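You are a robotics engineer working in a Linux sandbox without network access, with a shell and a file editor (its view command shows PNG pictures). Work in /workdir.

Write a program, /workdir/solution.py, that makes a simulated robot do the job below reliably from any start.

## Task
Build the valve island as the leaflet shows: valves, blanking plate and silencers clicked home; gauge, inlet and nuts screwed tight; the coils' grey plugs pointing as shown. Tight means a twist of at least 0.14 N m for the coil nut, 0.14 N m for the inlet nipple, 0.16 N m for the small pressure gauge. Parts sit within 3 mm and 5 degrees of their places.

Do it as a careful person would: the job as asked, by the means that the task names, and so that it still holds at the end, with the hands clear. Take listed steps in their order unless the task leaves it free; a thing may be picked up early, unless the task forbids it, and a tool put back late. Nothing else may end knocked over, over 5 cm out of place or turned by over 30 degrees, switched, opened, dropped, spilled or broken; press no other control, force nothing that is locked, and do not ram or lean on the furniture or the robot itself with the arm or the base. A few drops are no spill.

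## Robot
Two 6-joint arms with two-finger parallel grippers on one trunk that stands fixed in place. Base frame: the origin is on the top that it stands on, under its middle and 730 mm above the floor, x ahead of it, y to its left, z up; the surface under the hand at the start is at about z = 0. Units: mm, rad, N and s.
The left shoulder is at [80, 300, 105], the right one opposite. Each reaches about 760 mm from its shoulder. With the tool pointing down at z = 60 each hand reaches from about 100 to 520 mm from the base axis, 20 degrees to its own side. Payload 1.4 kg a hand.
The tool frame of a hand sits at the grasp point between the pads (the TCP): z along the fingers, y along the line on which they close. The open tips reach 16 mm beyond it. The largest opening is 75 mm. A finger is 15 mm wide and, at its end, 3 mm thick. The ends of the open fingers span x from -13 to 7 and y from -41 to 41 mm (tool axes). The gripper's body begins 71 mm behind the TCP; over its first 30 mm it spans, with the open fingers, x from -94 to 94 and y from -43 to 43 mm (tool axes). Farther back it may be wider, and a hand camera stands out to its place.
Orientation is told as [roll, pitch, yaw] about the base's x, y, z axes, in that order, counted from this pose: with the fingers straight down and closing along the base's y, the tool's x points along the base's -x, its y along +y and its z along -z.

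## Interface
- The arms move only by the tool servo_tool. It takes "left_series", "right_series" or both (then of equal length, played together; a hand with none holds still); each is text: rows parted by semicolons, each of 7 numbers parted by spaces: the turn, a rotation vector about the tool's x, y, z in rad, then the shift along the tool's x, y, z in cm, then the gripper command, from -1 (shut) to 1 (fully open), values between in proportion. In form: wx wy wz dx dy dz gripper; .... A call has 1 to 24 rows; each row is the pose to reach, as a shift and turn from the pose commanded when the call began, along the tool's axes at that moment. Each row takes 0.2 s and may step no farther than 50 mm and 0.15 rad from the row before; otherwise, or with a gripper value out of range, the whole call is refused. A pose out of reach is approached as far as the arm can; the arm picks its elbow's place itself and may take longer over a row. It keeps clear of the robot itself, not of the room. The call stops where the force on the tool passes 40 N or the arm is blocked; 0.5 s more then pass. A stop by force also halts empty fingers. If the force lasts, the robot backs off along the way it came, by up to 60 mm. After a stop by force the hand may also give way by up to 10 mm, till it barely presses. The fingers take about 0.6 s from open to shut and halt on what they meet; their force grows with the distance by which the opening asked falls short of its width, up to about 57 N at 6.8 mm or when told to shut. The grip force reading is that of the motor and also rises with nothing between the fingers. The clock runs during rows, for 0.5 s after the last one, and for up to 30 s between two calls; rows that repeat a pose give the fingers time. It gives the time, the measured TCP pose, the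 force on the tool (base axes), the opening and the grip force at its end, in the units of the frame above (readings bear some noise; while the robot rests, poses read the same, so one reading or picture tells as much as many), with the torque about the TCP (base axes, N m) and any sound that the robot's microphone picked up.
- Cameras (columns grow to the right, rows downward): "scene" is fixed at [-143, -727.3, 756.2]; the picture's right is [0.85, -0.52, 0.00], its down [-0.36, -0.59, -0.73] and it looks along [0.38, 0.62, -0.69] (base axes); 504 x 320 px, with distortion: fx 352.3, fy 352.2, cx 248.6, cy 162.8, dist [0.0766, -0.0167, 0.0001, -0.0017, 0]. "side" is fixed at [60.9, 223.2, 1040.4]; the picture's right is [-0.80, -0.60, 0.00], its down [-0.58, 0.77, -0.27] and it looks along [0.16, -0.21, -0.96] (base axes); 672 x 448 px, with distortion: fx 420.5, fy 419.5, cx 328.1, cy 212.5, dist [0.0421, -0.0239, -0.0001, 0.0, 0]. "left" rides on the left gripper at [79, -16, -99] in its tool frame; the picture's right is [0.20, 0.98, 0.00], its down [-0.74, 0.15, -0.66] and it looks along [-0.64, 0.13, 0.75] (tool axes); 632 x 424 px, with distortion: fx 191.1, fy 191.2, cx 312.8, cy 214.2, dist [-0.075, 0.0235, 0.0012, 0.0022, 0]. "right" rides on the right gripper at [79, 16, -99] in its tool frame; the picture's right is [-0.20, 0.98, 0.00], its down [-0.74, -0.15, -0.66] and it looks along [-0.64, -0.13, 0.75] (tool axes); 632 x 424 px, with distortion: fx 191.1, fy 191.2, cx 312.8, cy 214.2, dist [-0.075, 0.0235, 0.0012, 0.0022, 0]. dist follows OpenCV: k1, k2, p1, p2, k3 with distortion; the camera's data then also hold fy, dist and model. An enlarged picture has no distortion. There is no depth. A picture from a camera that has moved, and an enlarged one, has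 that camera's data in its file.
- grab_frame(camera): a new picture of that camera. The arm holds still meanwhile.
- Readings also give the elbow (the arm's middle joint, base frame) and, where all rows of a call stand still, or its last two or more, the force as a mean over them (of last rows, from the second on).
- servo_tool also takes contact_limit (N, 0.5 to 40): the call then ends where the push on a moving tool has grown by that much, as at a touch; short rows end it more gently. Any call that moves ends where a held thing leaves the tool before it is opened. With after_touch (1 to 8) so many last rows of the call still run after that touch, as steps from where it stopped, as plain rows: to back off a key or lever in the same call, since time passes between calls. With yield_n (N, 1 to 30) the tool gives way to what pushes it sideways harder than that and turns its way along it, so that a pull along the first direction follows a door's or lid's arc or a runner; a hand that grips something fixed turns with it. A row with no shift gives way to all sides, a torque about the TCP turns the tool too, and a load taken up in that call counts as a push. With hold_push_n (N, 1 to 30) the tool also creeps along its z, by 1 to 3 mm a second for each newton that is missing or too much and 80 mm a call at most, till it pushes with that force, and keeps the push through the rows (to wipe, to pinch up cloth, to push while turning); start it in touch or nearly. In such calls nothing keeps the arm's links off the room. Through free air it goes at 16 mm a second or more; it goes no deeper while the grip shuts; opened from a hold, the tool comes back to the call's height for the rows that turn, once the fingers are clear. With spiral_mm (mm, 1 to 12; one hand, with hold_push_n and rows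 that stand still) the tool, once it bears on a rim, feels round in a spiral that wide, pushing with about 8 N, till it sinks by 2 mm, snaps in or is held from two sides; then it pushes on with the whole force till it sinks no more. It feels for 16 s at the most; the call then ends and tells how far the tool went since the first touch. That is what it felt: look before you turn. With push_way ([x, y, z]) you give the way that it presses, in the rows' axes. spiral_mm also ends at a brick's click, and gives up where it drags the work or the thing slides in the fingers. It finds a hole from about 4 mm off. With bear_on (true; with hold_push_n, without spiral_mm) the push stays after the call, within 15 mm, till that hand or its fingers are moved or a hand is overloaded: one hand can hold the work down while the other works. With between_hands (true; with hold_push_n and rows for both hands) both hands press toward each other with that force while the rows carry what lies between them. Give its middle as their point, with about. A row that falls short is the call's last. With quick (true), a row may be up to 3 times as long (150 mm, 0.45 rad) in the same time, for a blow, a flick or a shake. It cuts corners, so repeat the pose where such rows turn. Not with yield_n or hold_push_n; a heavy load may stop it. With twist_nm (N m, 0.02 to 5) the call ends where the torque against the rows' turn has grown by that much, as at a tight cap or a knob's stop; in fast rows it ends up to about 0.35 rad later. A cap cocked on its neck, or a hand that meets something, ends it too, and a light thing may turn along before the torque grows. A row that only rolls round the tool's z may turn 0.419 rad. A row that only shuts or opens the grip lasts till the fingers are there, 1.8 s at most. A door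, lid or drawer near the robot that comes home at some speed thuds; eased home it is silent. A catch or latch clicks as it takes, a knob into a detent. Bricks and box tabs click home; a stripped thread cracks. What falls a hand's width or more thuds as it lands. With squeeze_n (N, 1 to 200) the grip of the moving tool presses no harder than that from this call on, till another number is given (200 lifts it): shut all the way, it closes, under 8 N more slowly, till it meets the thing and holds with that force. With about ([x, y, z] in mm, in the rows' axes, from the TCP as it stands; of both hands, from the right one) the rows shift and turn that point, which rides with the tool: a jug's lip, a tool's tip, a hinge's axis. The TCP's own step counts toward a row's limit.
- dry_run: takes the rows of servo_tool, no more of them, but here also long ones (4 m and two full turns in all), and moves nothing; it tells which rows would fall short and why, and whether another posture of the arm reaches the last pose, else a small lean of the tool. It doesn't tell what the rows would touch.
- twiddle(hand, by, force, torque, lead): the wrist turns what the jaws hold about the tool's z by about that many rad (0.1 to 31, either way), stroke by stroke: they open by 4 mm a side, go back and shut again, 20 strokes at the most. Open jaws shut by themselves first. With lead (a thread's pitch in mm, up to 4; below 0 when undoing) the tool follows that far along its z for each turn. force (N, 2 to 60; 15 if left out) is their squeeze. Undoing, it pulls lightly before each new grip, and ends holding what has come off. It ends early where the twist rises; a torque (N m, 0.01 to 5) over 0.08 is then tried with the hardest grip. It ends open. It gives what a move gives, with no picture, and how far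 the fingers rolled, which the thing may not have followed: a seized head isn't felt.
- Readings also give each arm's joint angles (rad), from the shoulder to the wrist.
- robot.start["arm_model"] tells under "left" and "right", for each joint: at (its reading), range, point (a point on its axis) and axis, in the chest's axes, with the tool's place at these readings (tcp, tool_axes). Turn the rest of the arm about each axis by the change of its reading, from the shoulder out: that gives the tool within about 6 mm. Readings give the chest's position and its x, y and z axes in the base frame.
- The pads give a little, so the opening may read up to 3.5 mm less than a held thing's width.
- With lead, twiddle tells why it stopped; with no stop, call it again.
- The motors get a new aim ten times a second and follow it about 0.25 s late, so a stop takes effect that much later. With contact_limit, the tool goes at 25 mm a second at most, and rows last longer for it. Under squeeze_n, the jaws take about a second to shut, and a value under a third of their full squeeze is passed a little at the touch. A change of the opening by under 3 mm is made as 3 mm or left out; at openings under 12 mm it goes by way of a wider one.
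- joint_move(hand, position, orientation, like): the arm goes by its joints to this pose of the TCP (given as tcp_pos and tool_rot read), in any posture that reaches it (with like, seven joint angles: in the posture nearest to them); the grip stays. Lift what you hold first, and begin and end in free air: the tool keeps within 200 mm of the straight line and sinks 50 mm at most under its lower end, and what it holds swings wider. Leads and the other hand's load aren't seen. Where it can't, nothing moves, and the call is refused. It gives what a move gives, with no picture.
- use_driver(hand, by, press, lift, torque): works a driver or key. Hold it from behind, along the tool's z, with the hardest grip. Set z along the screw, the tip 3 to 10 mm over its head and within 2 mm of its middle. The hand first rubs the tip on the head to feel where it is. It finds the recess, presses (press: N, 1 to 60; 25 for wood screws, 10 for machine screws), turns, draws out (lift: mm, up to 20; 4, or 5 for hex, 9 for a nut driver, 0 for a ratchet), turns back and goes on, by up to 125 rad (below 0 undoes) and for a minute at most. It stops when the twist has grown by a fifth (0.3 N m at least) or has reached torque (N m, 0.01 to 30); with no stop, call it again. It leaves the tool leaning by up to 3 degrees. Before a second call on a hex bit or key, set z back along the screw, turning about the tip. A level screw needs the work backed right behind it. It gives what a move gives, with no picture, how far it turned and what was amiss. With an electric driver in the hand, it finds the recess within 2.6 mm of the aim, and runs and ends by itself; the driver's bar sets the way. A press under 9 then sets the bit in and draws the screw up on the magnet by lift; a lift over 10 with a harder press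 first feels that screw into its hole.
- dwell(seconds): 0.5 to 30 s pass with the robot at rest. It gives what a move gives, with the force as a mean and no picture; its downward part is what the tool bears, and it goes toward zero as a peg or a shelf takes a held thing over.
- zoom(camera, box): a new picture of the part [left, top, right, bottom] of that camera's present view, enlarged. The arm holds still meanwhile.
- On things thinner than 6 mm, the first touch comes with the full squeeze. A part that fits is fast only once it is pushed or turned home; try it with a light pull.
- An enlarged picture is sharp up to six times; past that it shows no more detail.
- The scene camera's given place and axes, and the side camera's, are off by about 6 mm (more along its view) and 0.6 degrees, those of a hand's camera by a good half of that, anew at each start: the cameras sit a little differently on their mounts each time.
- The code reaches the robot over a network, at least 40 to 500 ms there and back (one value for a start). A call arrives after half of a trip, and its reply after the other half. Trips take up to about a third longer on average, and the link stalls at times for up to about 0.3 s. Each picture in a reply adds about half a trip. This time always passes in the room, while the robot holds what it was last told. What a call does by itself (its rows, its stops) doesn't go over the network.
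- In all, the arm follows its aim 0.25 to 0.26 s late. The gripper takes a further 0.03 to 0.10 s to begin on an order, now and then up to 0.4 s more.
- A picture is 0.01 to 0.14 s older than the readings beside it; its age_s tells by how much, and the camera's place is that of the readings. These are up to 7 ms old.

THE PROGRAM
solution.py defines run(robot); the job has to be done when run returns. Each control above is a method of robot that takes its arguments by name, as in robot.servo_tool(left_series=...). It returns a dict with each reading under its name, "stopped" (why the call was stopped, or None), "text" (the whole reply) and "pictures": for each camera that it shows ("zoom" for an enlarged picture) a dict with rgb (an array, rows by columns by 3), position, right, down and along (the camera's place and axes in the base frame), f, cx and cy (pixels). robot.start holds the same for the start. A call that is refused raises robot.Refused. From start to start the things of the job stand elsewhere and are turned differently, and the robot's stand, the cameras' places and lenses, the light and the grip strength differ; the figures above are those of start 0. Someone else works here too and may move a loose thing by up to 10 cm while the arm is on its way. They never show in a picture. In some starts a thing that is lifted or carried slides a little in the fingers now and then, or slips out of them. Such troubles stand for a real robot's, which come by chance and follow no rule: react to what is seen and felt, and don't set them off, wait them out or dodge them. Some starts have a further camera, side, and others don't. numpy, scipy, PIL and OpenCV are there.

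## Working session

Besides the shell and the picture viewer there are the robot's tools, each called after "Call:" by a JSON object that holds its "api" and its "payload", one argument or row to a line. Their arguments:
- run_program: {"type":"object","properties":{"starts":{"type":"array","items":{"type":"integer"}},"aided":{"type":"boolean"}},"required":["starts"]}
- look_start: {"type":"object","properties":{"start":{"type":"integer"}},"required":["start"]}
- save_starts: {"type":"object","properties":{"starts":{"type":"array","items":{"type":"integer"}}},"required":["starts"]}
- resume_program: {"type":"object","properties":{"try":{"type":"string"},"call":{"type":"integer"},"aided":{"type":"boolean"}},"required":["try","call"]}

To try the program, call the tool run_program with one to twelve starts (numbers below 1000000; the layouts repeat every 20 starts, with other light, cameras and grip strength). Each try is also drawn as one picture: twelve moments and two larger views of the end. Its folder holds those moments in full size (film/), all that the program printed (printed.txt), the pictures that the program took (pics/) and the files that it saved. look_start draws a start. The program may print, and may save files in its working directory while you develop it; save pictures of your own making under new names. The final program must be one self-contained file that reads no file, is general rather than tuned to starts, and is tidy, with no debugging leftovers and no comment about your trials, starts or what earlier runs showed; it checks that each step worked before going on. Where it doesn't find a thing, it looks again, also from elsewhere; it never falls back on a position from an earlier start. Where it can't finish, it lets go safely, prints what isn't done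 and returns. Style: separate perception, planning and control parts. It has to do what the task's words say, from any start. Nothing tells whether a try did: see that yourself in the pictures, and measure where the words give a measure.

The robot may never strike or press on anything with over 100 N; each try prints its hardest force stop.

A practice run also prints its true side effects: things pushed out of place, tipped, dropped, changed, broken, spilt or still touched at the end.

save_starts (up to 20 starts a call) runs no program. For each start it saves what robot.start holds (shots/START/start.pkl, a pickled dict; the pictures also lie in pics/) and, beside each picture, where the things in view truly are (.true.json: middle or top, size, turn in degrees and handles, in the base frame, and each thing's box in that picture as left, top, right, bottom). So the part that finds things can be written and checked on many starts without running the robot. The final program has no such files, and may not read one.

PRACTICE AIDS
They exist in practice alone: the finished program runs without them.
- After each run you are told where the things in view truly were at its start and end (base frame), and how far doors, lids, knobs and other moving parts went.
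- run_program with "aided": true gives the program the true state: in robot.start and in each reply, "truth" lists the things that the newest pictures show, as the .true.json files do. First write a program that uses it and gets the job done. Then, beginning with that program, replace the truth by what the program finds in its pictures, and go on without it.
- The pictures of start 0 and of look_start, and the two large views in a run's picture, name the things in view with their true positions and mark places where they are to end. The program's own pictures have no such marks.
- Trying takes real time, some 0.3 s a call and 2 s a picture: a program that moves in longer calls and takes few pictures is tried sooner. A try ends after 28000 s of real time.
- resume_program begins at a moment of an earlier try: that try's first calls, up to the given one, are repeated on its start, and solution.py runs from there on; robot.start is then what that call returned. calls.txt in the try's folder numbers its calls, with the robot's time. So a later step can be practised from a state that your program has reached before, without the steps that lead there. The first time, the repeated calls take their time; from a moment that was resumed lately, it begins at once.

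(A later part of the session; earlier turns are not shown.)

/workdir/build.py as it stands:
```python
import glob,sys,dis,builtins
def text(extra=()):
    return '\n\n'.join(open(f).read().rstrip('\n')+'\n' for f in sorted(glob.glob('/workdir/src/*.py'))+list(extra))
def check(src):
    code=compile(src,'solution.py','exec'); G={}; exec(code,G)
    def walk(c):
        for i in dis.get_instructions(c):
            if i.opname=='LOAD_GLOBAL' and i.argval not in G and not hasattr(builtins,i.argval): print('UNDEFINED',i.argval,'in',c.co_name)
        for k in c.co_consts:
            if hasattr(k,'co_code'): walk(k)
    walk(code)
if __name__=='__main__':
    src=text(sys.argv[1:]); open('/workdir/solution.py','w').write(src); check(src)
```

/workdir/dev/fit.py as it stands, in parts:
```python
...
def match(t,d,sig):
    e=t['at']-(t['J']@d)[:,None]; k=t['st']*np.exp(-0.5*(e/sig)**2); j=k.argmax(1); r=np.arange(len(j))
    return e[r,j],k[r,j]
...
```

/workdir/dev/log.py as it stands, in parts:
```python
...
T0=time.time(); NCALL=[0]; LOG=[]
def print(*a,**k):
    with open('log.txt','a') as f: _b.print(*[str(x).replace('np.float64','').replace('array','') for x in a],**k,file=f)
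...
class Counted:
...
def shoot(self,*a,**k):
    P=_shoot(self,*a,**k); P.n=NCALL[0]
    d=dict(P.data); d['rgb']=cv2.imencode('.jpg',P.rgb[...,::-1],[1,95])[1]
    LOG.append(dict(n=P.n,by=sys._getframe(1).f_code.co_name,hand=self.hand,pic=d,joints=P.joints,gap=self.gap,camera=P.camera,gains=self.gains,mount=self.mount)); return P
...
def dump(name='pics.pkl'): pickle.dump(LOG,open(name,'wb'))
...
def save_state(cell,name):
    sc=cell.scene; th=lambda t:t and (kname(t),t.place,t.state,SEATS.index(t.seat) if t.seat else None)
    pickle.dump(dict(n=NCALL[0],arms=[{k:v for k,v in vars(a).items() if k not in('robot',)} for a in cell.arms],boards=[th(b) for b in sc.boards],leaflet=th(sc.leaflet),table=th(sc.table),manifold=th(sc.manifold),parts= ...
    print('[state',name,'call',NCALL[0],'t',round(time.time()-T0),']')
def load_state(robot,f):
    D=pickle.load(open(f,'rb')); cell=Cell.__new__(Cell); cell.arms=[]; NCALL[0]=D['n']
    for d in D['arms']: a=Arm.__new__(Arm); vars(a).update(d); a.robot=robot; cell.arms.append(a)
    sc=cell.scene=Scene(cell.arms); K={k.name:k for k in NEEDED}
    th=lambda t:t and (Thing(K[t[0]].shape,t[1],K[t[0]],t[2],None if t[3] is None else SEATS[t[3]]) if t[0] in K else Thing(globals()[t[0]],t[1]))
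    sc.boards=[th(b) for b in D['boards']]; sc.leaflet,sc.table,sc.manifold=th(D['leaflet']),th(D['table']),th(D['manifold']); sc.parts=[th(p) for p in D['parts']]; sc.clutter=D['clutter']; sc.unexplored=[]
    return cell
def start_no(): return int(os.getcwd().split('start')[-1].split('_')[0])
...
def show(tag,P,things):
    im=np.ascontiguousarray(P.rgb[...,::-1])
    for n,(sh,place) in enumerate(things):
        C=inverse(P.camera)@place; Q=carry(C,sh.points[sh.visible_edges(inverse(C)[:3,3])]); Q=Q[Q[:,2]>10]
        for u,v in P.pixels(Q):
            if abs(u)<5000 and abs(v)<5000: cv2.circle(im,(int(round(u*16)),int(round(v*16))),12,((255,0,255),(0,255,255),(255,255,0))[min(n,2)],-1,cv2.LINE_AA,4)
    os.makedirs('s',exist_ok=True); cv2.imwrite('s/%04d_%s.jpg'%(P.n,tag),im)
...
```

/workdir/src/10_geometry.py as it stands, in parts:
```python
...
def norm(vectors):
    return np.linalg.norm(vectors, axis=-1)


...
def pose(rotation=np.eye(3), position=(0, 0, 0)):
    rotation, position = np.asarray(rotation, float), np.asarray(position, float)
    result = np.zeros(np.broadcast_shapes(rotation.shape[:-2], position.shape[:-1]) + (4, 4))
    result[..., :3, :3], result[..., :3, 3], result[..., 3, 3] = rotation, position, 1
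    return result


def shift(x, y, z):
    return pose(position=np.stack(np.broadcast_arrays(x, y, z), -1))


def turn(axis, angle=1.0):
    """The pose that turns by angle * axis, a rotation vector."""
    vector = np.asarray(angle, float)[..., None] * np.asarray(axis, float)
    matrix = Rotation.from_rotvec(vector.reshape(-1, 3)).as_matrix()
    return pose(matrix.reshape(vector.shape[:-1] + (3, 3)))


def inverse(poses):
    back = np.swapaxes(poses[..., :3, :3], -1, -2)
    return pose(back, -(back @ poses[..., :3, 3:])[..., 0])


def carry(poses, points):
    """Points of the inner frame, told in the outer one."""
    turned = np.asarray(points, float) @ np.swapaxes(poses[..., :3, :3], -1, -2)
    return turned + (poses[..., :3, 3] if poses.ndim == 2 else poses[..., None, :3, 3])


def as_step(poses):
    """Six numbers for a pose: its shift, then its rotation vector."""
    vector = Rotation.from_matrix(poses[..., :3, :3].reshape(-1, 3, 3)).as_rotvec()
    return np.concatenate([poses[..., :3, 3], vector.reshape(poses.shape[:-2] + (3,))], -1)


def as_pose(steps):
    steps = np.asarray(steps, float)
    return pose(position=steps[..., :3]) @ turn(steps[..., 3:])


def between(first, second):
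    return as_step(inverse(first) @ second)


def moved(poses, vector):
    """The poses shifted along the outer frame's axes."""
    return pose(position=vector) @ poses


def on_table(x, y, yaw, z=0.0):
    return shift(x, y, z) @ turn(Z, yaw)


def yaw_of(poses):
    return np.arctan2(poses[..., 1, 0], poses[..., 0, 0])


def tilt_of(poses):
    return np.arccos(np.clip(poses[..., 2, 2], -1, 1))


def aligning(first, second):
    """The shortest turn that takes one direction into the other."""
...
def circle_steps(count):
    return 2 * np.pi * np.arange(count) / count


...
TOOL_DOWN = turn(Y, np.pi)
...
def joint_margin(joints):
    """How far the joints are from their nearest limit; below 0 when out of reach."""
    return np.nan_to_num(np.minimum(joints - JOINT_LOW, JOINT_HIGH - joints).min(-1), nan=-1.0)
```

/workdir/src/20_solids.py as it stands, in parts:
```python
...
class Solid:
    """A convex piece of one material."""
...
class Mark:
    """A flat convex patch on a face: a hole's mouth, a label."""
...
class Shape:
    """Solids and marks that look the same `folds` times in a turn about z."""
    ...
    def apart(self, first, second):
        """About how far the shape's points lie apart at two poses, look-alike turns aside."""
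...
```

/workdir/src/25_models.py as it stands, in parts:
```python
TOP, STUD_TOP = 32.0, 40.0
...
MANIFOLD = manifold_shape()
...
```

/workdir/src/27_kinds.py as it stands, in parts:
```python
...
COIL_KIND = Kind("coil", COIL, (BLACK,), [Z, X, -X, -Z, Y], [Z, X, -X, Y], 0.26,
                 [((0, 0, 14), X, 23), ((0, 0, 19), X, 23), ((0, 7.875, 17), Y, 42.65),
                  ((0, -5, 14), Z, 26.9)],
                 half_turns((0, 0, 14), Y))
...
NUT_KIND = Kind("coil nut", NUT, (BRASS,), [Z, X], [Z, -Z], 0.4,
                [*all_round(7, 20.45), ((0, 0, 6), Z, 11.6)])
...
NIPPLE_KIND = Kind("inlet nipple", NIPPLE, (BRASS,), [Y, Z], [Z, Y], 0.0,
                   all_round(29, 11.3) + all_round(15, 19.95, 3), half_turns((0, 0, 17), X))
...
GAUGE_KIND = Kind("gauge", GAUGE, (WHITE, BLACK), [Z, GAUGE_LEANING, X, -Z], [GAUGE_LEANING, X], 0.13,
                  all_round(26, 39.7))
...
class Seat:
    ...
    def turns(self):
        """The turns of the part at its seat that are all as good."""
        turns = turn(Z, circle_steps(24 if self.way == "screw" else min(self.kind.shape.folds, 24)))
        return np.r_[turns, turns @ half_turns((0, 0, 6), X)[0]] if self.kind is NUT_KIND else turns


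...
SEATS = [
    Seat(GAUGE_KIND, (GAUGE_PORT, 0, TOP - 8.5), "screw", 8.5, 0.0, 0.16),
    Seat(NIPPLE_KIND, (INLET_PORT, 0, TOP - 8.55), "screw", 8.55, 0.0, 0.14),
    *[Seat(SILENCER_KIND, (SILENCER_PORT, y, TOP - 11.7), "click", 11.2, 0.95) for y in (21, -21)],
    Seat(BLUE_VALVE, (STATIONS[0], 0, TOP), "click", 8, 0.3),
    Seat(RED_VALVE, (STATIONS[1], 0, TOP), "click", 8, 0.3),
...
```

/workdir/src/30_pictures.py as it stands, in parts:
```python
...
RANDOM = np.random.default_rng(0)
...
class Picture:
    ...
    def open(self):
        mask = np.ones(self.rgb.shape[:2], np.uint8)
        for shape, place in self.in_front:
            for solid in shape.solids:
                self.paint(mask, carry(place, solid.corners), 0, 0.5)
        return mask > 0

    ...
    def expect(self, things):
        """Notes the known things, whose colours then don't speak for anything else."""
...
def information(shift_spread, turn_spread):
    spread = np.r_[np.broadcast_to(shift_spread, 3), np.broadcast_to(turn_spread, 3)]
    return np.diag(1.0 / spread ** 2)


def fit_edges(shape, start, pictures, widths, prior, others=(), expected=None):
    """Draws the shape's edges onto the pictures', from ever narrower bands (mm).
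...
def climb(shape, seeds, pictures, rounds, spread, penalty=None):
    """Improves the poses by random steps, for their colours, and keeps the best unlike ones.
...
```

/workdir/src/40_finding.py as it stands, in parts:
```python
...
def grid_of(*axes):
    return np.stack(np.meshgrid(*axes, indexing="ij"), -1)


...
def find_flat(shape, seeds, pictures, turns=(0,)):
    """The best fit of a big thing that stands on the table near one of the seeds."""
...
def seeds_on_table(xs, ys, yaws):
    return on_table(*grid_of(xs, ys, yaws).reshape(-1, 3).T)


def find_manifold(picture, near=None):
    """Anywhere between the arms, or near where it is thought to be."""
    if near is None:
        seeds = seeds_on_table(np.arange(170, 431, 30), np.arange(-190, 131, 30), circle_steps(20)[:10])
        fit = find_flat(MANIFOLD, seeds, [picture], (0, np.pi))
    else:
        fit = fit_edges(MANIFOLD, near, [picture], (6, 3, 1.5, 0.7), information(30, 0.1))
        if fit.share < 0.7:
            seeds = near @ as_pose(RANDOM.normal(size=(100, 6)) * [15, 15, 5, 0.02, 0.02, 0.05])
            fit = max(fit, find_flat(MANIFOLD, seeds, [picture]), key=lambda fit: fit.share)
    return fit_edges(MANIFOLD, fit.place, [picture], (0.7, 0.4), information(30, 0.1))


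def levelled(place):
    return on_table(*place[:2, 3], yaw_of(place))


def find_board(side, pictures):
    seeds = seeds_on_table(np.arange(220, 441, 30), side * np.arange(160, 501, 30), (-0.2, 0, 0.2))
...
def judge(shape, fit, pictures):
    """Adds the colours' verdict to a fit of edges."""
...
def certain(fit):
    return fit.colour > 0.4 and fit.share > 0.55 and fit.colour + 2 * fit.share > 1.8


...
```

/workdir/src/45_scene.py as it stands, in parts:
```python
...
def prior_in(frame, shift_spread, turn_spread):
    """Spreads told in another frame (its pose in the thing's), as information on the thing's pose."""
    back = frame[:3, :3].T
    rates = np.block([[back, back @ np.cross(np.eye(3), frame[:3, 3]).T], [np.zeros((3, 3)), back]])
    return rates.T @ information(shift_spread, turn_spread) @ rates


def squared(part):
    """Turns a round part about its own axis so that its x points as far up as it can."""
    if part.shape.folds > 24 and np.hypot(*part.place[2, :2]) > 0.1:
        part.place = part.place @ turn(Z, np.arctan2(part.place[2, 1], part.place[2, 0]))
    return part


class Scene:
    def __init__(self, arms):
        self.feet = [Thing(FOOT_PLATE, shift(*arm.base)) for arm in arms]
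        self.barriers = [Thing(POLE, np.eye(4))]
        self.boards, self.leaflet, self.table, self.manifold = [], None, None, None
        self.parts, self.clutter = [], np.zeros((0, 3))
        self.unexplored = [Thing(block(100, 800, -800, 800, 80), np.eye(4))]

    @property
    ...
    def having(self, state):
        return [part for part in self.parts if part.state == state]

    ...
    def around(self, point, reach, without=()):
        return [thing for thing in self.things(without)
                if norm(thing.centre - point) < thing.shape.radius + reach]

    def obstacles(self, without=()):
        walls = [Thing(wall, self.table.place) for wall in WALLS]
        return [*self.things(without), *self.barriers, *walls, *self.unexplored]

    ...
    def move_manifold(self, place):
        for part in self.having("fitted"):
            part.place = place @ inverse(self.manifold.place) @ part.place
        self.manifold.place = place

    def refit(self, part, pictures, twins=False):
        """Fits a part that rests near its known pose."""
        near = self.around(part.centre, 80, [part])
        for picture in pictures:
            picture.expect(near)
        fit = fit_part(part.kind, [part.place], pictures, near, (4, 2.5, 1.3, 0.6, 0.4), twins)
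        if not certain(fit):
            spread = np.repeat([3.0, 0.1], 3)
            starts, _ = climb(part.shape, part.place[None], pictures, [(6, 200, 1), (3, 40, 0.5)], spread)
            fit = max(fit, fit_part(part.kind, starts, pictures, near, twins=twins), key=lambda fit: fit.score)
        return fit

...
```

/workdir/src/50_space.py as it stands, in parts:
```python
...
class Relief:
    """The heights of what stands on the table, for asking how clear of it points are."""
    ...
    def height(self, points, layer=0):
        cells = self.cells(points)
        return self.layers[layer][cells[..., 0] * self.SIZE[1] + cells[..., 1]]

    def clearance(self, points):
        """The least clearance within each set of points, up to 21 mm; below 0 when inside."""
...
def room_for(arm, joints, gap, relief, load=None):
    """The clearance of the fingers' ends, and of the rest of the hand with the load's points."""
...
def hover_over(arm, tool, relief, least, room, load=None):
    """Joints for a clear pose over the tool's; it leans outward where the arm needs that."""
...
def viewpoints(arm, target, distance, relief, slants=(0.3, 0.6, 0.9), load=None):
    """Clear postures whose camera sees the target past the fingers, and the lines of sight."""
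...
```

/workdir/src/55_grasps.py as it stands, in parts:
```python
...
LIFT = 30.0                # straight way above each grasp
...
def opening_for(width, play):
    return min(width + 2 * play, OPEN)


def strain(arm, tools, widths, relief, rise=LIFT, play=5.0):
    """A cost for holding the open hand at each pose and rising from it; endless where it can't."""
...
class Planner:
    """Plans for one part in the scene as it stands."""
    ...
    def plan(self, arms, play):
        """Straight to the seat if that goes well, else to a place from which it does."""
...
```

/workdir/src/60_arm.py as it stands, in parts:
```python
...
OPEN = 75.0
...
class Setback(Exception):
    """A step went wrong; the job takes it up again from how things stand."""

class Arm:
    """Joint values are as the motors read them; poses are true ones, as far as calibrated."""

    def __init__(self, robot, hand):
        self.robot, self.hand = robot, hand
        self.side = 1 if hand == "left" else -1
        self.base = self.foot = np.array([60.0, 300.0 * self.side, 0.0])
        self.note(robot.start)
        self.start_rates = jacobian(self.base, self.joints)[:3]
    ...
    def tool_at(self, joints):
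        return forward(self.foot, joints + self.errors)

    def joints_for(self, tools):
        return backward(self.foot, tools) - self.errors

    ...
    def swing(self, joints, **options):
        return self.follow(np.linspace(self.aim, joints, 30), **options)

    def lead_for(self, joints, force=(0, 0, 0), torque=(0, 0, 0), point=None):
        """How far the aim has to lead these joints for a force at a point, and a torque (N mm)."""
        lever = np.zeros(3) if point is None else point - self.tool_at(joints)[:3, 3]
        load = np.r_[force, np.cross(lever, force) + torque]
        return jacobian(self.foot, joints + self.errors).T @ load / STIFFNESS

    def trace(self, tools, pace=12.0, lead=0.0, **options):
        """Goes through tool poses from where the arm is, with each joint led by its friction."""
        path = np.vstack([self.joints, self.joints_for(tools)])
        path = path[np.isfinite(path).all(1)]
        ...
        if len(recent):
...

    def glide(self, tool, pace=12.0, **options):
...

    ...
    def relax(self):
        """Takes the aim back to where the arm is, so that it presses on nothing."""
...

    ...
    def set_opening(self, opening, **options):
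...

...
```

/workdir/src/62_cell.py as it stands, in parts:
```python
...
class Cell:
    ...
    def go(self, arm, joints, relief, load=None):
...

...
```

View /workdir/v/a.png

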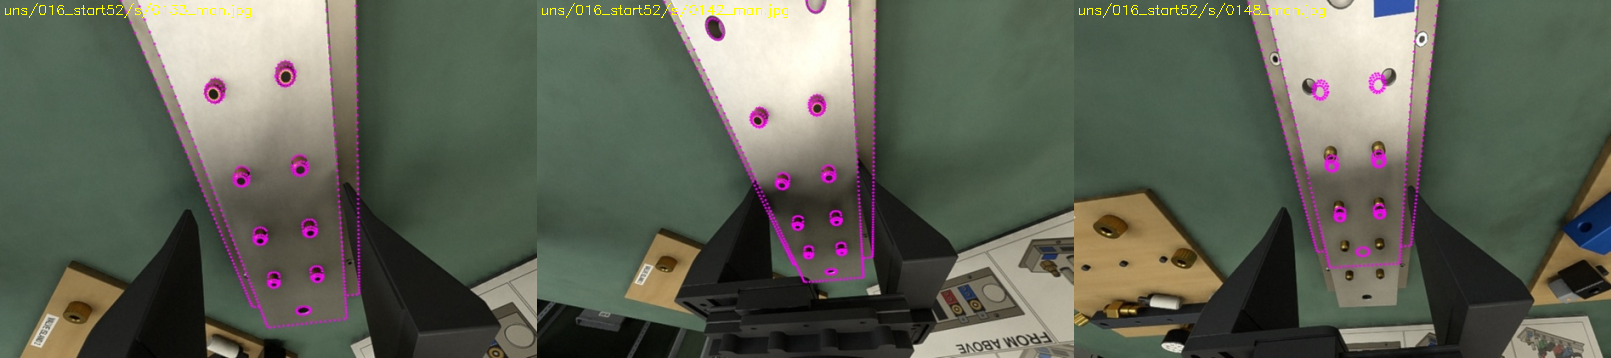

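```bash
cd /workdir && python - <<'E'
s=open('src/40_finding.py').read()
a=s.index("def find_manifold"); b=s.index("def levelled")
s=s[:a]+'''def find_manifold(picture, near=None):
    """Anywhere between the arms, or near where it is thought to be."""
    if near is None:
        seeds = seeds_on_table(np.arange(170, 431, 30), np.arange(-190, 131, 30), circle_steps(20)[:10])
        fit = find_flat(MANIFOLD, seeds, [picture], (0, np.pi))
    else:
        fit = fit_edges(MANIFOLD, near, [picture], (6, 3, 1.5, 0.7), information(30, 0.1))
        if fit.share < 0.7:
            seeds = near @ as_pose(RANDOM.normal(size=(100, 6)) * [15, 15, 5, 0.02, 0.02, 0.05])
            fit = max(fit, find_flat(MANIFOLD, seeds, [picture]), key=lambda fit: fit.share)
    if fit.share < 0.75:
        fits = [fit_edges(MANIFOLD, fit.place @ shift(x, 0, 0), [picture], (6, 3, 1.5, 0.7), information(30, 0.1))
                for x in np.arange(-84, 85, 14)]
        fit = max(fit, *fits, key=lambda fit: fit.matched - 0.5 * fit.length)
    return fit_edges(MANIFOLD, fit.place, [picture], (0.7, 0.4), information(30, 0.1))


'''+s[b:]
open('src/40_finding.py','w').write(s)
s=open('src/20_solids.py').read()
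s+='''

def joined(pieces):
    """One shape of several (shape, pose)."""
    return Shape([Solid(carry(place, solid.corners), solid.material)
                  for shape, place in pieces for solid in shape.solids],
                 [Mark(mark.outline, place @ mark.place, mark.material)
                  for shape, place in pieces for mark in shape.marks], spacing=2.0)
'''
open('src/20_solids.py','w').write(s)
s=open('src/45_scene.py').read()
s=s.replace('''class Scene:''','''@lru_cache(2)
def island_with(seats):
    return joined([(MANIFOLD, np.eye(4)), *[(seat.kind.shape, seat.centred) for seat in seats]])


def fit_held(part, tool, picture, others):
    """Fits a part between the fingers, where it can only slide or pivot along the pads."""
    prior = prior_in(inverse(part.place) @ tool, [3, 0.5, 3], [0.015, 0.08, 0.015])
    picture.expect(others)

    def fit(start, widths):
        found = fit_edges(part.shape, start, [picture], widths, prior, expected=part.place)
        return judge(part.shape, found, [picture])

    best = fit(part.place, (2, 1.2, 0.6, 0.35, 0.25))
    if best.share < 0.65:
        steps = RANDOM.normal(size=(300, 6)) * [4, 0.3, 4, 0.01, 0.2, 0.01]
        starts = tool @ as_pose(steps) @ inverse(tool) @ part.place
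        starts, _ = climb(part.shape, starts, [picture], [(10, 2, 0.5), (4, 30, 0.5)], np.repeat([1.5, 0.03], 3))
        best = max(best, *[fit(start, (2, 1.2, 0.6, 0.35, 0.25)) for start in starts], key=lambda fit: fit.score)
    return best


class Scene:''')
s=s.replace('''    def refit(self''','''    def fit_island(self, picture):
        """Fits the manifold, with all that is on it, near its known pose."""
        shape = island_with(tuple(part.seat for part in self.having("fitted")))
        others = [*self.having("held"), *[part for part in self.having("loose") if norm(part.centre - self.manifold.centre) < 200]]
        prior = information([10, 10, 4], [0.01, 0.01, 0.04])
        fits = [fit_edges(shape, self.manifold.place, [picture], widths, prior, others)
                for widths in ((1.5, 0.8, 0.5, 0.3), (5, 3, 1.5, 0.8, 0.5, 0.3))]
        return max(fits, key=lambda fit: fit.share)

    def refit(self''')
open('src/45_scene.py','w').write(s)
s=open('src/55_grasps.py').read()
s+='''

def berth_costs(places, scene, arms):
    """How awkward it is to build on the manifold at these poses."""
    costs = np.zeros(len(places))
    for kind, far in ((NUT_KIND, 360), (COIL_KIND, 400), (NIPPLE_KIND, 410), (GAUGE_KIND, 410)):
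        parts = np.mean([part.centre for part in scene.parts if part.kind is kind] or [[0, 0, 0]], 0)
        foot = min(arms, key=lambda arm: norm(arm.foot - parts)).foot
        seats = carry(places, [seat.at for seat in SEATS if seat.kind is kind])[..., :2]
        out = norm(seats - foot[:2])
        costs += (np.clip(out - far, 0, None) + np.clip(230 - out, 0, None)
                  + np.clip(135 - norm(seats), 0, None)).max(1)
    return costs


def plan_slide(scene, reliefs):
    """A way to slide the manifold to where both arms work well on it: arm, grasp and its poses."""
    start = levelled(scene.manifold.place)
    x, y, yaw = *start[:2, 3], yaw_of(start)
    goals = grid_of(np.arange(200, 321, 15), np.arange(-110, 61, 15), np.arange(-1.6, 1.61, 0.16)).reshape(-1, 3)
    changes = goals - [x, y, 0]
    costs = berth_costs(on_table(*(goals + [0, 0, yaw]).T), scene, list(reliefs))
    gains = berth_costs(start[None], scene, list(reliefs))[0] - costs - norm(changes * [1, 1, 100]) / 12
    grasps = (shift(0, 0, TOP + 2) @ turn(Y, np.pi + np.array([0, 0.2, -0.2, 0.4, -0.4]))[:, None]
              @ turn(Z, [0, np.pi])).reshape(-1, 4, 4)
    rim = MANIFOLD.points[MANIFOLD.points[:, 2] < 1]
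    ground, share = next(iter(reliefs.values())), np.linspace(0, 1, 16)[:, None]
    for index in np.argsort(-gains)[:400]:
        if gains[index] < 8:
            break
        for early in (1, 2.5, 0.4):
            path = on_table(*([x, y, yaw] + changes[index] * share ** [1, 1, early]).T)
            room = ground.clearance(carry(path, rim) + [0, 0, 1] * np.array([0, 0, 1]) * 0) if False else None
            heights = [ground.height(carry(path, rim), layer).max(1) > 0.5 for layer in (0, 3, 5)]
            if heights[0][1:].any() or heights[1][3:].any() or heights[2][-1]:
                continue
            tools = (path[::3, None] @ grasps).reshape(-1, 4, 4)
            strains = {arm: strain(arm, tools, np.full(len(tools), 67.0), relief).reshape(-1, len(grasps)).max(0)
                       + np.pi - tilt_of(grasps) for arm, relief in reliefs.items()}
            arm = min(strains, key=lambda arm: strains[arm].min())
            if np.isfinite(strains[arm].min()):
                return arm, grasps[strains[arm].argmin()], path
    return None
'''
s=s.replace("            room = ground.clearance(carry(path, rim) + [0, 0, 1] * np.array([0, 0, 1]) * 0) if False else None\n","")
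s=s.replace("    ground, share = next(iter(reliefs.values())), np.linspace(0, 1, 16)[:, None]","    ground, share = Relief(scene.obstacles([scene.manifold])), np.linspace(0, 1, 16)[:, None]")
open('src/55_grasps.py','w').write(s)
E
cat > src/65_handling.py <<'E'
# ======================================================================================
# Control: sliding the manifold; picking parts up and setting them down
# ======================================================================================

SLIDING_FORCE, SLIDING_TORQUE, SLIDING_LIFT = 5.0, 350.0, 8.0


class Handler:
    def __init__(self, cell):
        self.cell, self.scene = cell, cell.scene

    def find_manifold_again(self, arm):
        """Looks at the bare manifold from above."""
        manifold, relief = self.scene.manifold, self.cell.relief(arm)
        postures, _ = viewpoints(arm, manifold.centre, 230, relief, (0.3, 0.6))
        for posture in postures[np.argsort(norm(postures - arm.aim))[[0, len(postures) // 4, -1]]]:
            self.cell.go(arm, posture, relief)
            picture = arm.shoot(manifold.centre, 130)
            fit = find_manifold(picture, manifold.place)
            fit = fit if fit.share > 0.65 else find_manifold(picture)
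            if fit.share > 0.65:
                manifold.place = levelled(fit.place)
                return
        raise Setback("the manifold is not in sight")

    def slide_manifold(self, arm, grasp, path):
        manifold, relief = self.scene.manifold, self.cell.relief(arm)
        arm.set_opening(OPEN)
        self.cell.go(arm, hover_over(arm, manifold.place @ grasp, relief, LIFT, 10), relief)
        fit = self.scene.fit_island(arm.shoot(manifold.centre, 80))
        if fit.share > 0.6 and MANIFOLD.apart(fit.place, manifold.place) < 10:
            tools = fit.place @ inverse(path[0]) @ path @ grasp
            arm.glide(moved(tools[0], 0.8 * LIFT * Z))
            arm.glide(tools[0])
            arm.set_opening(0, squeeze_n=200)
            if arm.gap > 60:
                self.drag(arm, tools)
            manifold.place = levelled(arm.tool @ inverse(grasp))
            arm.relax()
            arm.set_opening(OPEN)
            arm.glide(moved(arm.tool, LIFT * Z))
        self.find_manifold_again(arm)

    @staticmethod
    def drag(arm, tools):
        """Goes through the poses in a few stages, each led against the table's friction."""
        effort = 1.0
        for stage in np.array_split(tools[1:], 3) + [tools[-1:]]:
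            way = stage[-1][:3, 3] - arm.tool[:3, 3]
            angle = yaw_of(stage[-1] @ inverse(arm.tool))
            size = max(np.hypot(norm(way), 75 * angle), 3)
            lead = arm.lead_for(arm.joints_for(stage[-1]), effort * SLIDING_FORCE * way / size + SLIDING_LIFT * Z,
                                effort * SLIDING_TORQUE * 75 * angle / size * Z)
            if arm.trace(stage, 8.0, lead)["stopped"]:
                return
            short = (stage[-1][:3, 3] - arm.tool[:3, 3]) @ way + 75 ** 2 * angle * yaw_of(stage[-1] @ inverse(arm.tool))
            effort = np.clip(effort + short / size / 20, 0.3, 2.5)

    def approach(self, move):
        """Opens the hand over the part and looks whether it is still as planned."""
        arm, part = move.arm, move.part
        relief = self.cell.relief(arm)
        arm.set_opening(opening_for(move.width, move.play))
        self.cell.go(arm, hover_over(arm, part.place @ move.grasp, relief, LIFT, 10), relief)
        fit = self.scene.refit(part, [arm.shoot(part.centre, 1.3 * part.shape.radius + 12)], twins=True)
        if not certain(fit):
            raise Lost(part)
        change, part.place = part.shape.apart(part.place, fit.place), fit.place
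        if change > 7:
            squared(part)
            raise Setback(f"the {part.kind.name} lies otherwise than thought")

    def pick(self, move):
        arm, part = move.arm, move.part
        self.approach(move)
        tool = part.place @ move.grasp
        arm.glide(moved(tool, min(LIFT, arm.tool[2, 3] - tool[2, 3] - 3) * Z))
        arm.glide(tool)
        move.grasp = inverse(part.place) @ arm.tool
        move.grasp = move.grasp @ shift(0, (inverse(move.grasp) @ inverse(part.place) @ tool)[1, 3], 0)
        arm.set_opening(0, squeeze_n=200)
        if not -4 < arm.gap - move.width < 3.5:
            arm.set_opening(opening_for(max(move.width, arm.gap), move.play))
            arm.glide(moved(arm.tool, LIFT * Z))
            raise Lost(part)
        part.state = "held"
        arm.glide(moved(tool, LIFT * Z))

    def load_of(self, move):
        return carry(inverse(move.grasp), move.part.shape.outline)

    def carry_over(self, move, least):
        """Takes the held part to over its goal."""
        arm, relief, load = move.arm, self.cell.relief(move.arm), self.load_of(move)
        self.cell.go(arm, hover_over(arm, move.goal @ move.grasp, relief, least, 8, load), relief, load)

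    def see_held(self, move, picture):
        """Measures how the part sits in the hand."""
        arm, part = move.arm, move.part
        part.place = arm.tool @ inverse(move.grasp)
        fit = fit_held(part, arm.tool, picture, self.scene.around(part.centre, 100))
        if fit.share > 0.45:
            part.place, move.grasp = fit.place, inverse(fit.place) @ arm.tool
        return fit

    def set_down(self, move):
        arm, part = move.arm, move.part
        self.carry_over(move, 15)
        self.see_held(move, arm.shoot(carry(arm.tool @ inverse(move.grasp), part.shape.centre), 1.3 * part.shape.radius + 5))
        tool = move.goal @ move.grasp
        arm.glide(moved(tool, 10 * Z))
        arm.glide(moved(tool, -2.5 * Z), 5.0)
        self.release(move)
        part.place, part.state = move.rest, "loose"
        squared(part)

    def release(self, move, rise=LIFT):
        arm = move.arm
        arm.relax()
        arm.set_opening(opening_for(move.width, move.play))
        arm.glide(moved(arm.tool, rise * Z))
E
python - <<'E'
s=open('/workdir/src/60_arm.py').read()
s=s.replace('''class Arm:''','''class Lost(Setback):
    """A part is not where it was thought to be."""

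    def __init__(self, part):
        super().__init__(f"the {part.kind.name} is not where it was")
        self.part = part


class Arm:''')
open('/workdir/src/60_arm.py','w').write(s)
E
cat > dev/pt.py <<'E'
"""offline planner test on saved states"""
import sys; sys.path[:0]=['dev']
from D import *
import types
exec(open('dev/log.py').read().replace("def print(","def _print("))
for f in sys.argv[1:]:
    f=sorted(glob.glob(f'runs/*_start{f}/a.st'))[-1]; cell=load_state(None,f); sc=cell.scene; t0=time.time(); out=[]
    for k in range(3):
        pl=plan_slide(sc,{a:cell.relief(a,[sc.manifold]) for a in cell.arms})
        if not pl: break
        sc.manifold.place=pl[2][-1]; out.append(pl[0].hand[0])
    print(f[5:-5],out,sc.manifold.place[:2,3].round(),round(np.degrees(yaw_of(sc.manifold.place))),berth_costs(sc.manifold.place[None],sc,cell.arms),round(time.time()-t0,1)); out=[]
    for seat in SEATS:
        o=seat.kind.name.split()[-1][:4]+':'
        for k in range(4):
            ms=[]
            for part in [p for p in sc.having('loose') if p.kind is seat.kind]:
                pl=Planner(sc,part,seat,{a:cell.relief(a,[part]) for a in cell.arms}); m=pl.plan(cell.arms,5.0) or pl.plan(cell.arms,3.0)
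                if m: ms.append(m)
                if m and m.seat: break
            if not ms: o+='NONE'; part.place=sc.manifold.place@seat.centred; part.state='fitted'; part.seat=seat; break
            m=min(ms,key=lambda m:m.cost); o+=' %s%.0f(%d/%d)'%(m.arm.hand[0].upper() if m.seat else m.arm.hand[0],m.cost,np.degrees(np.pi-tilt_of(m.part.place@m.grasp)),np.degrees(np.pi-tilt_of(m.goal@m.grasp))); m.part.place=m.rest; squared(m.part)
            if m.seat: m.part.state='fitted'; m.part.seat=seat; break
        else: o+='FAIL'; m.part.place=sc.manifold.place@seat.centred; m.part.state='fitted'; m.part.seat=seat
        out.append(o)
    print('   ',' '.join(out),round(time.time()-t0))
E
python build.py dev/log.py dev/e6.py; time bash dev/both.sh dev/pt.py "28 29 30" "31 52 33"
```

```text
014_start28 ['l'] [215. -20.] -39 [1.19] 0.3
    gaug: R3(0/0) nipp:NONE sile: r10(21/22) L4(52/37) sile:NONE valv: l7(45/37) L2(0/0) valv: l6(44/30) L2(0/0) plat: R3(4/0) valv: l6(51/37) L3(0/0) coil: L3(0/0) coil: L4(2/0) coil: l33(52/30) l8(30/52) L3(7/7) nut: R5(1/0) nut: l14(33/4) L6(0/0) nut:NONE 19
014_start29 ['l'] [245.  -5.] -26 [0.] 0.3
    gaug: R2(46/0) nipp: r34(15/15) r32(7/7) r32(0/0) r32(0/0)FAIL sile: L4(45/44) sile:NONE valv: l6(52/37) L2(0/0) valv: l8(22/52) L3(7/7) plat: R3(1/0) valv: L2(14/15) coil: L3(7/7) coil: L3(1/0) coil: l6(22/44) L3(15/15) nut: R4(1/0) nut: r10(4/33) R4(0/0) nut:NONE 5
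014_start30 ['r'] [215.  25.] 148 [0.] 0.3
    gaug: R2(0/0) nipp: r9(52/37) R3(0/0) sile: r9(0/0) R5(52/37) sile: r9(0/0) R5(52/37) valv: l8(37/37) L2(15/15) valv: l6(45/29) L3(7/7) plat: R3(1/0) valv: L2(7/7) coil: L3(24/22) coil: L3(8/7) coil: L3(7/7) nut: R4(0/0) nut: r10(4/7) R4(0/0) nut: l11(44/22) L4(0/0) 6
014_start31 ['r'] [245. -50.] 7 [0.] 0.3
    gaug: R3(0/0) nipp: r9(51/37) R3(0/0) sile: R5(46/44) sile: r8(0/0) R4(37/52) valv: l5(48/22) L2(0/0) valv: l6(28/52) L2(0/0) plat: R4(15/15) valv: l6(44/37) L3(0/0) coil: L3(7/7) coil: L3(14/15) coil: L3(22/22) nut: R4(0/0) nut: R4(0/0) nut:NONE 17
014_start52 ['r'] [230.  25.] 157 [0.] 0.3
    gaug: R2(0/0) nipp:NONE sile: r9(15/14) L4(45/44) sile: r10(6/7) R5(52/37) valv: l9(22/60) L2(15/15) valv: l8(22/52) L3(7/7) plat: R3(3/0) valv: l10(15/60) L2(7/7) coil: L3(25/22) coil: L3(15/15) coil: l31(20/22) l31(15/15) l31(7/7) l31(15/15)FAIL nut: R5(0/0) nut: r13(17/37) R6(0/0) nut:NONE 6
014_start33 ['r'] [245. -50.] -177 [58.41] 0.5
    gaug: R2(0/0) nipp:NONE sile: r8(6/0) R4(45/44) sile: r24(20/15) r24(0/0) r24(0/0) r24(0/0)FAIL valv: l7(29/52) L3(15/14) valv: l7(30/52) L3(15/14) plat: R3(10/7) valv: L3(0/0) coil: L4(14/14) coil: L4(22/22) coil: L3(22/22) nut: R6(1/0) nut: R5(0/0) nut: R4(1/0) 5
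real	0m30.743s
user	0m56.896s
sys	0m1.647s
```

```bash
cd /workdir && cat > dev/x.py <<'E'
def plan_for(cell,seat):
    sc=cell.scene; ms=[]
    for part in [p for p in sc.having('loose') if p.kind is seat.kind]:
        pl=Planner(sc,part,seat,{a:cell.relief(a,[part]) for a in cell.arms}); m=pl.plan(cell.arms,5.0) or pl.plan(cell.arms,3.0)
        if m: ms.append(m)
    m=min(ms,key=lambda m:m.cost); print('plan',seat.kind.name,m.arm.hand,bool(m.seat),round(m.cost,1),m.width,np.degrees([np.pi-tilt_of(m.part.place@m.grasp),np.pi-tilt_of(m.goal@m.grasp)])); return m
_refit=Scene.refit
def refit(self,part,pictures,twins=False):
    f=_refit(self,part,pictures,twins)
    if len(pictures)==1: show('refit',pictures[0],[(part.shape,f.place)]); print('  refit',round(f.share,2),round(f.colour,2),carry(f.place,part.shape.centre)-part.centre,round(float(part.shape.apart(part.place,f.place)),1))
    return f
Scene.refit=refit
_see=Handler.see_held
def see_held(self,move,P):
    g=move.grasp.copy(); f=_see(self,move,P); d=as_step(inverse(move.grasp)@g); show('held',P,[(move.part.shape,f.place)])
    print('  held',round(f.share,2),round(f.colour,2),carry(inverse(move.grasp),move.part.shape.centre)-carry(inverse(g),move.part.shape.centre),np.degrees(d[3:]),'gap',move.arm.gap); return f
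Handler.see_held=see_held
def bring(cell,H,seat):
    for k in range(4):
        m=plan_for(cell,seat); H.pick(m)
        if m.seat: return m
        H.set_down(m)
def sight(H,m,span=50,tag=''):
    """returns part pose in the seat frame"""
    sc=H.scene; arm=m.arm; seat=m.seat
    P=arm.shoot(carry(sc.manifold.place,np.array(seat.at)+[0,0,seat.travel+10]),span); H.see_held(m,P); f=sc.fit_island(P); d=between(sc.manifold.place,f.place); sc.move_manifold(f.place)
    show('sight',P,[(m.part.shape,m.part.place),(island_with(tuple(p.seat for p in sc.having('fitted'))),f.place)])
    rel=inverse(f.place@seat.centred)@m.part.place; print(' sight',tag,round(f.share,2),'man moved',d[:3],'part at',rel[:3,3],'lean',np.degrees(rel[:2,2])); return rel
def target(H,m,z,off=(0,0)):
    A=H.scene.manifold.place@m.seat.centred; now=inverse(A)@m.arm.tool@inverse(m.grasp)
    way=aligning(now[:3,2],Z)@pose(now[:3,:3]) if m.seat.way=='screw' or m.part.shape.folds>24 else m.seat.turns[np.argmin([norm(between(w,pose(now[:3,:3]))) for w in m.seat.turns])]
    return A@shift(*off,z)@way@m.grasp
def where(H,m):
    rel=inverse(H.scene.manifold.place@m.seat.centred)@m.arm.tool@inverse(m.grasp); return rel[:3,3],np.degrees(rel[:2,2])
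def roll_range(arm,tool,relief,gap):
    r=np.arange(-42,43)*.1; J=arm.joints_for(tool@turn(Z,r)); ok=joint_margin(J)>.03; e,b=room_for(arm,J[ok],gap,relief); ok[ok]=(e>1)&(b>3)
    ok[1:]&=~(np.abs(np.diff(J[:,5]))>1); ok[42]=True; bad=np.flatnonzero(~ok); lo=bad[bad<42]; hi=bad[bad>42]
    return r[lo[-1]+1] if len(lo) else r[0], r[hi[0]-1] if len(hi) else r[-1]
def heard(arm):
    import re
    t=' | '.join(l for l in arm.reply['text'].split('\n') if not re.match(r'(time_s|left_|right_|chest|(left|right) joints allow)',l)); return t[:200]
E
cat > dev/e7.py <<'E'
def run(robot):
    robot=Counted(robot); cell=load_state(robot,f'/workdir/runs/014_start{start_no()}/a.st'); sc=cell.scene; H=Handler(cell)
    try:
        for k in range(3):
            pl=plan_slide(sc,{a:cell.relief(a,[sc.manifold]) for a in cell.arms})
            if not pl: break
            H.slide_manifold(*pl); print('slid',as_step(pl[2][-1]),as_step(sc.manifold.place))
        save_state(cell,'b')
        seat=SEATS[0]; m=bring(cell,H,seat); arm=m.arm; H.carry_over(m,seat.travel+10); sight(H,m)
        arm.glide(target(H,m,seat.travel+4)); print(where(H,m)); sight(H,m)
        arm.glide(target(H,m,0),4.0); print('down',where(H,m),arm.force,heard(arm)); sight(H,m)
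        R=cell.relief(arm); arm.set_opening(0,squeeze_n=15)
        for k in range(12):
            z=where(H,m)[0][2]; t=target(H,m,z); lo,hi=roll_range(arm,t,R,m.width+8); hi=min(hi,2.5)
            if hi>.3:
                T=t@turn(Z,np.linspace(0,hi,30)[1:]); arm.trace(T,20.,np.array([arm.lead_for(j,-3*Z) for j in arm.joints_for(T)]))
                print('stroke',round(hi,1),where(H,m),'lag',(arm.aim-arm.joints)*1000,arm.reply[arm.hand+'_moment'],arm.gap,heard(arm))
                if k%2==0: sight(H,m)
            arm.relax(); arm.set_opening(m.width+8); t=target(H,m,where(H,m)[0][2]); lo,hi=roll_range(arm,t,R,m.width+8); lo=max(lo,hi-2.5,-2.5)
            arm.trace(t@turn(Z,np.linspace(0,lo,30)[1:]),20.); arm.set_opening(0)
    finally: dump()
E
python build.py dev/log.py dev/x.py dev/e7.py
```

```text
(no output)
```

Call:
{"api": "resume_program", "payload": {
  "try": "runs/014_start30",
  "call": 137
}}

```text
start 30: the program ran to its end; ended at 387 s after 88 calls; force stops 0; side effects: vi gauge is still touched; picture: runs/017_start30/film.png
truly, at the start (base frame, mm): valve manifold middle [232.0, 6.0, 20.0], turned 139.0 degrees; solenoid coil middle [404.0, 426.0, 23.0], turned -50.0 degrees; solenoid coil middle [361.0, 363.0, 23.0], turned -162.0 degrees; solenoid coil middle [443.0, 278.0, 23.0], turned 3.0 degrees; blue valve middle [247.0, 237.0, 22.0], turned 166.0 degrees; coil nut middle [252.0, -191.0, 10.0], turned -171.0 degrees; red valve middle [205.0, 434.0, 22.0], turned 90.0 degrees; green valve middle [273.0, 310.0, 43.0], turned -90.0 degrees; coil nut middle [339.0, -393.0, 15.0], turned -5.0 degrees; blanking plate middle [443.0, -260.0, 17.0], turned -124.0 degrees; silencer middle [450.0, -414.0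, 17.0], turned 82.0 degrees; silencer middle [422.0, -208.0, 17.0], turned 172.0 degrees; inlet nipple middle [338.0, -235.0, 19.0], turned -5.0 degrees; small pressure gauge middle [286.0, -390.0, 27.0], turned 174.0 degrees; valve board middle [318.0, 310.0, 10.0], turned -90.0 degrees; fittings board middle [323.0, -324.0, 13.0], turned -84.0 degrees
truly, at the end (base frame, mm): valve manifold middle [217.0, 20.0, 20.0], turned 146.0 degrees; solenoid coil middle [404.0, 426.0, 23.0], turned -50.0 degrees; solenoid coil middle [361.0, 363.0, 23.0], turned -162.0 degrees; solenoid coil middle [443.0, 278.0, 23.0], turned 3.0 degrees; blue valve middle [247.0, 237.0, 22.0], turned 166.0 degrees; coil nut middle [252.0, -191.0, 10.0], turned -171.0 degrees; red valve middle [205.0, 434.0, 22.0], turned 90.0 degrees; coil nut middle [211.0, -161.0, 6.0], turned -68.0 degrees; green valve middle [273.0, 310.0, 43.0], turned -90.0 degrees; coil nut middle [339.0, -393.0, 15.0], turned -5.0 degrees; blanking plate middle [443.0, -260.0, 17.0], turned -124.0 degrees; silencer middle [450.0, -414.0, 17.0], turned 82.0 degrees; silencer middle [422.0, -208.0, 17.0], turned 172.0 degrees; inlet nipple middle [338.0, -235.0, 19.0], turned -5.0 degrees; small pressure gauge middle [318.0, -48.0, 43.0], turned -148.0 degrees; valve board middle [318.0, 310.0, 10.0], turned -90.0 degrees
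```

```bash
cd /workdir && cat runs/017_*/log.txt
```

```text
slid [215.    25.     0.     0.     0.     2.58] [219.1   22.84   0.     0.     0.     2.54]
[state b call 152 t 71 ]
plan gauge right True 2.1 39.7 [0.88 0.  ]
  refit 0.96 0.88 [-0.34 -0.12  0.11] 0.4
  held 0.9 0.33 [-0.51  0.08  0.23] [ 0.18  0.05 -0.  ] gap 38.8
 sight  0.83 man moved [1.43 0.75 3.66] part at [ 0.46  1.36 18.14] lean [0.86 0.24]
(([0.78, 0.17, 9.59]), ([-0.13, -0.23]))
  held 0.9 0.3 [-0.01 -0.01 -0.02] [0.01 0.01 0.06] gap 38.8
 sight  0.81 man moved [-1.43 -0.36 -0.29] part at [ 2.2  -0.05  9.85] lean [-0.14 -0.26]
down (([2.06, 0.11, 8.64]), ([-0.11,  0.54])) [-0.8  1.4  7.8] 
  held 0.9 0.33 [ 0.02 -0.01  0.02] [ 0.01 -0.03  0.09] gap 38.8
 sight  0.79 man moved [-0.06  0.11 -0.63] part at [2.09 0.07 9.16] lean [-0.17  0.49]
stroke 2.5 (([0.4 , 1.21, 4.95]), ([-0.42, -0.75])) lag [ -6.86  -3.26   2.75 -11.49  15.82   7.35] [-0.1, 0.12, 0.03] 39.1 
  held 0.94 0.64 [ 0.06  0.03 -0.45] [ 0.23 -1.51 -0.03] gap 39.1
 sight  0.86 man moved [-1.4   0.34 -1.98] part at [0.69 0.28 4.95] lean [-0.23 -0.07]
stroke 2.5 (([1.83, 1.19, 1.55]), ([-0.  , -2.46])) lag [ 1.88 -4.19 12.91 10.07 26.8  15.62] [0.06, -0.09, 0.04] 39.1 
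stroke 2.5 (([ 1.01,  1.53, -0.6 ]), ([ 0.56, -2.78])) lag [-2.19 -5.09 16.45  4.38 16.55  3.74] [0.03, 0.16, 0.03] 39.5 
  held 0.88 0.43 [ 1.65  0.02 -4.17] [-1.1   2.32  0.04] gap 39.5
 sight  0.77 man moved [2.15 0.74 0.08] part at [ 0.54 -0.21  3.71] lean [-0.33 -0.05]
stroke 2.5 (([ 0.45, -1.22,  1.31]), ([0.63, 1.84])) lag [ 0.64 -1.28 14.24  4.41  9.14  6.24] [-0.14, 0.26, 0.06] 39.1 
stroke 2.5 (([ 0.46, -1.3 , -2.2 ]), ([0.58, 1.88])) lag [ 0.66 -0.62 11.51  6.7   9.99 -0.77] [0.01, 0.05, 0.04] 39.1 
  held 0.87 0.59 [ 0.42  0.06 -5.42] [ 1.7  -0.46 -0.01] gap 39.1
 sight  0.82 man moved [ 0.63 -0.31  0.17] part at [ 0.51 -0.45  3.08] lean [-0.18  0.32]
stroke 2.5 (([ 0.98, -0.05, -0.37]), ([-1.52, -0.68])) lag [ 1.4  -0.3  12.85  1.63  5.18  8.49] [0.03, -0.08, 0.07] 39.1 
```

```bash
cd /workdir
cat > src/67_fitting.py <<'E'
# ======================================================================================
# Control: fitting a held part to its seat
# ======================================================================================

RUN_UP = 18.0                                            # the stroke begins this far over the mouth
RUN_IN = np.array([10, 10, 10, 12, 12, 12]) * 1e-3       # and this much farther back in each joint


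class Fitter:
    """Takes one held part home."""

    def __init__(self, handler, move):
        self.handler, self.cell, self.scene = handler, handler.cell, handler.scene
        self.move, self.arm, self.part, self.seat = move, move.arm, move.part, move.seat
        self.way = inverse(self.frame) @ move.goal

    @property
    def frame(self):
        return self.scene.manifold.place @ self.seat.centred

    @property
    def standing(self):
        """The part's pose in its seat's frame, with look-alike turns taken out."""
        return inverse(self.frame) @ self.arm.tool @ inverse(self.move.grasp) @ inverse(self.way)

    def tool_for(self, height, aside=(0, 0)):
        return self.frame @ shift(*aside, height) @ self.way @ self.move.grasp

    def sight(self):
        """Measures part and manifold in one picture; returns the part's shift from its seat."""
        seat, scene = self.seat, self.scene
        picture = self.arm.shoot(carry(self.frame, [0, 0, seat.travel + 10]), 50)
        self.handler.see_held(self.move, picture)
        fit = scene.fit_island(picture)
        if fit.share < 0.5:
            raise Setback("the manifold is not where it was")
        scene.move_manifold(fit.place)
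        return self.standing[:3, 3]

    def stroke(self, aside):
        """Comes down onto the seat with every joint under way, so that the stroke repeats."""
        arm, travel = self.arm, self.seat.travel
        heights = np.r_[np.linspace(travel + RUN_UP, travel + 1.5, 12), travel - np.arange(1, 9)]
        path = arm.joints_for(np.array([self.tool_for(height, aside) for height in heights]))
        reached = joint_margin(path) > 0
        if not reached[9:].all():
            raise Setback("the seat is out of reach")
        path[:9][~reached[:9]] = path[reached.argmax()]
        path += np.sign(path[0] - path[11]) * RUN_IN * np.clip(1 - np.arange(len(path)) / 11, 0, 1)[:, None]
        if self.standing[2, 3] < travel + 5:
            arm.glide(moved(arm.tool, 0.6 * RUN_UP * Z))
        arm.glide(arm.tool_at(path[0]))
        arm.trace(arm.tool_at(path[1:]), 4.0)

    def enter(self):
        """Strokes, each corrected by where the last one landed, till the part is in the mouth."""
        aside = np.zeros(2)
        self.handler.carry_over(self.move, self.seat.travel + 12)
        self.sight()
        for _ in range(8):
            before = self.scene.manifold.place.copy()
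            self.stroke(aside)
            *off, height = self.sight()
            if height < self.seat.travel - 1.3 and norm(off) < 2.0:
                return
            self.scene.move_manifold(before)
            aside -= 0.9 * np.array(off)
        raise Setback(f"the {self.part.kind.name} doesn't enter")

    def push(self, force):
        arm = self.arm
        tool = self.tool_for(self.standing[2, 3] - 1)
        point = carry(self.frame, [0, 0, 20])
        goal = arm.joints_for(tool)
        arm.swing(goal + arm.lead_for(goal, -force * self.frame[:3, 2], point=point), pace=6.0, hold=2)
E
cat > dev/e8.py <<'E'
_sight=Fitter.sight
def fsight(self):
    b=self.scene.manifold.place.copy(); w=self.standing[:3,3]; r=_sight(self); print(' sight',r,'lean',np.degrees(self.standing[:2,2]),'| reckoned',w,'force',self.arm.force); return r
Fitter.sight=fsight
_fi=Scene.fit_island
def fi(self,P):
    f=_fi(self,P); show('sight',P,[*self.having('held'),(island_with(tuple(p.seat for p in self.having('fitted'))),f.place)]); return f
Scene.fit_island=fi
def see_held(self,move,P):
    g=move.grasp.copy(); f=_see(self,move,P); d=carry(inverse(move.grasp),move.part.shape.centre)-carry(inverse(g),move.part.shape.centre); a=np.degrees(between(g,move.grasp)[3:])
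    if f.share<.7 or norm(d)>.6 or norm(a)>1: print('  held',round(f.share,2),d,a)
    return f
Handler.see_held=see_held
def screw(F,squeezes):
    arm,m=F.arm,F.move; R=F.cell.relief(arm); z=F.standing[2,3]; A=F.frame; total=0
    hz=(inverse(A)@F.tool_for(0))[2,3]; t=F.tool_for(z); sq=list(squeezes); arm.set_opening(0,squeeze_n=sq.pop(0))
    for k in range(24):
        lo,hi=roll_range(arm,t,R,m.width+8); hi=min(hi,2.6); ax=A@turn(Z,-np.linspace(0,hi,30)[1:])@inverse(A); T=ax@t
        if hi>.2:
            arm.trace(T,20.,np.array([arm.lead_for(j,-2*Z) for j in arm.joints_for(T)]),hold=2); total+=hi; lag=(arm.aim-arm.joints)[5]*1000
            print('stroke %.1f %.1f lag %.0f'%(hi,total,lag),arm.reply[arm.hand+'_moment'][2],arm.reply[arm.hand+'_grip_force'],arm.gap,heard(arm))
            if lag>24 or k%4==3: z=F.sight()[2]; A=F.frame
            if 'crack' in arm.reply['text']: break
            if lag>24:
                if not sq: break
                s=sq.pop(0)
            else: s=None
        else: s=None
        arm.relax(); arm.set_opening(m.width+8); z-=hi/6.28
        t=A@on_table(0,0,yaw_of(inverse(A)@arm.tool@TOOL_DOWN),hz+max(z,0))@TOOL_DOWN; lo,hi=roll_range(arm,t,R,m.width+8); lo=max(lo,hi-2.6,-2.6) if not s else max(lo,-.8)
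        arm.trace(t@turn(Z,np.linspace(0,lo,30)[1:]),20.); t=t@turn(Z,lo); arm.set_opening(0,**({'squeeze_n':s} if s else {}))
        m.grasp=inverse(A@shift(0,0,z)@F.way)@arm.tool
def finish(cell,H,F):
    m=F.move; m.part.place=F.frame@F.way; H.release(m); m.part.state='fitted'; m.part.seat=m.seat; m.arm.set_opening(m.arm.opening,squeeze_n=200)
def run(robot):
    robot=Counted(robot); cell=load_state(robot,f'/workdir/runs/017_start30/b.st'); sc=cell.scene; H=Handler(cell)
    try:
      for i,seat in enumerate(SEATS):
        m=bring(cell,H,seat); F=Fitter(H,m); F.enter(); arm=m.arm
        if seat.way=='screw': screw(F,[8,15,30,57] if i<2 else [15,30,57])
        else:
            for f in((6,12,18,24,30) if seat.way=='click' else (0,0,0,3)):
                if seat.way=='slide' and not f: arm.glide(F.tool_for(max(F.standing[2,3]-14,-2)),5.)
                else: F.push(f)
                print('push',f,heard(arm)); F.sight()
                if 'click' in arm.reply['text']: break
        finish(cell,H,F); save_state(cell,'s%d'%i)
    finally: dump()
E
python build.py dev/log.py dev/x.py dev/e8.py
```

```text
(no output)
```

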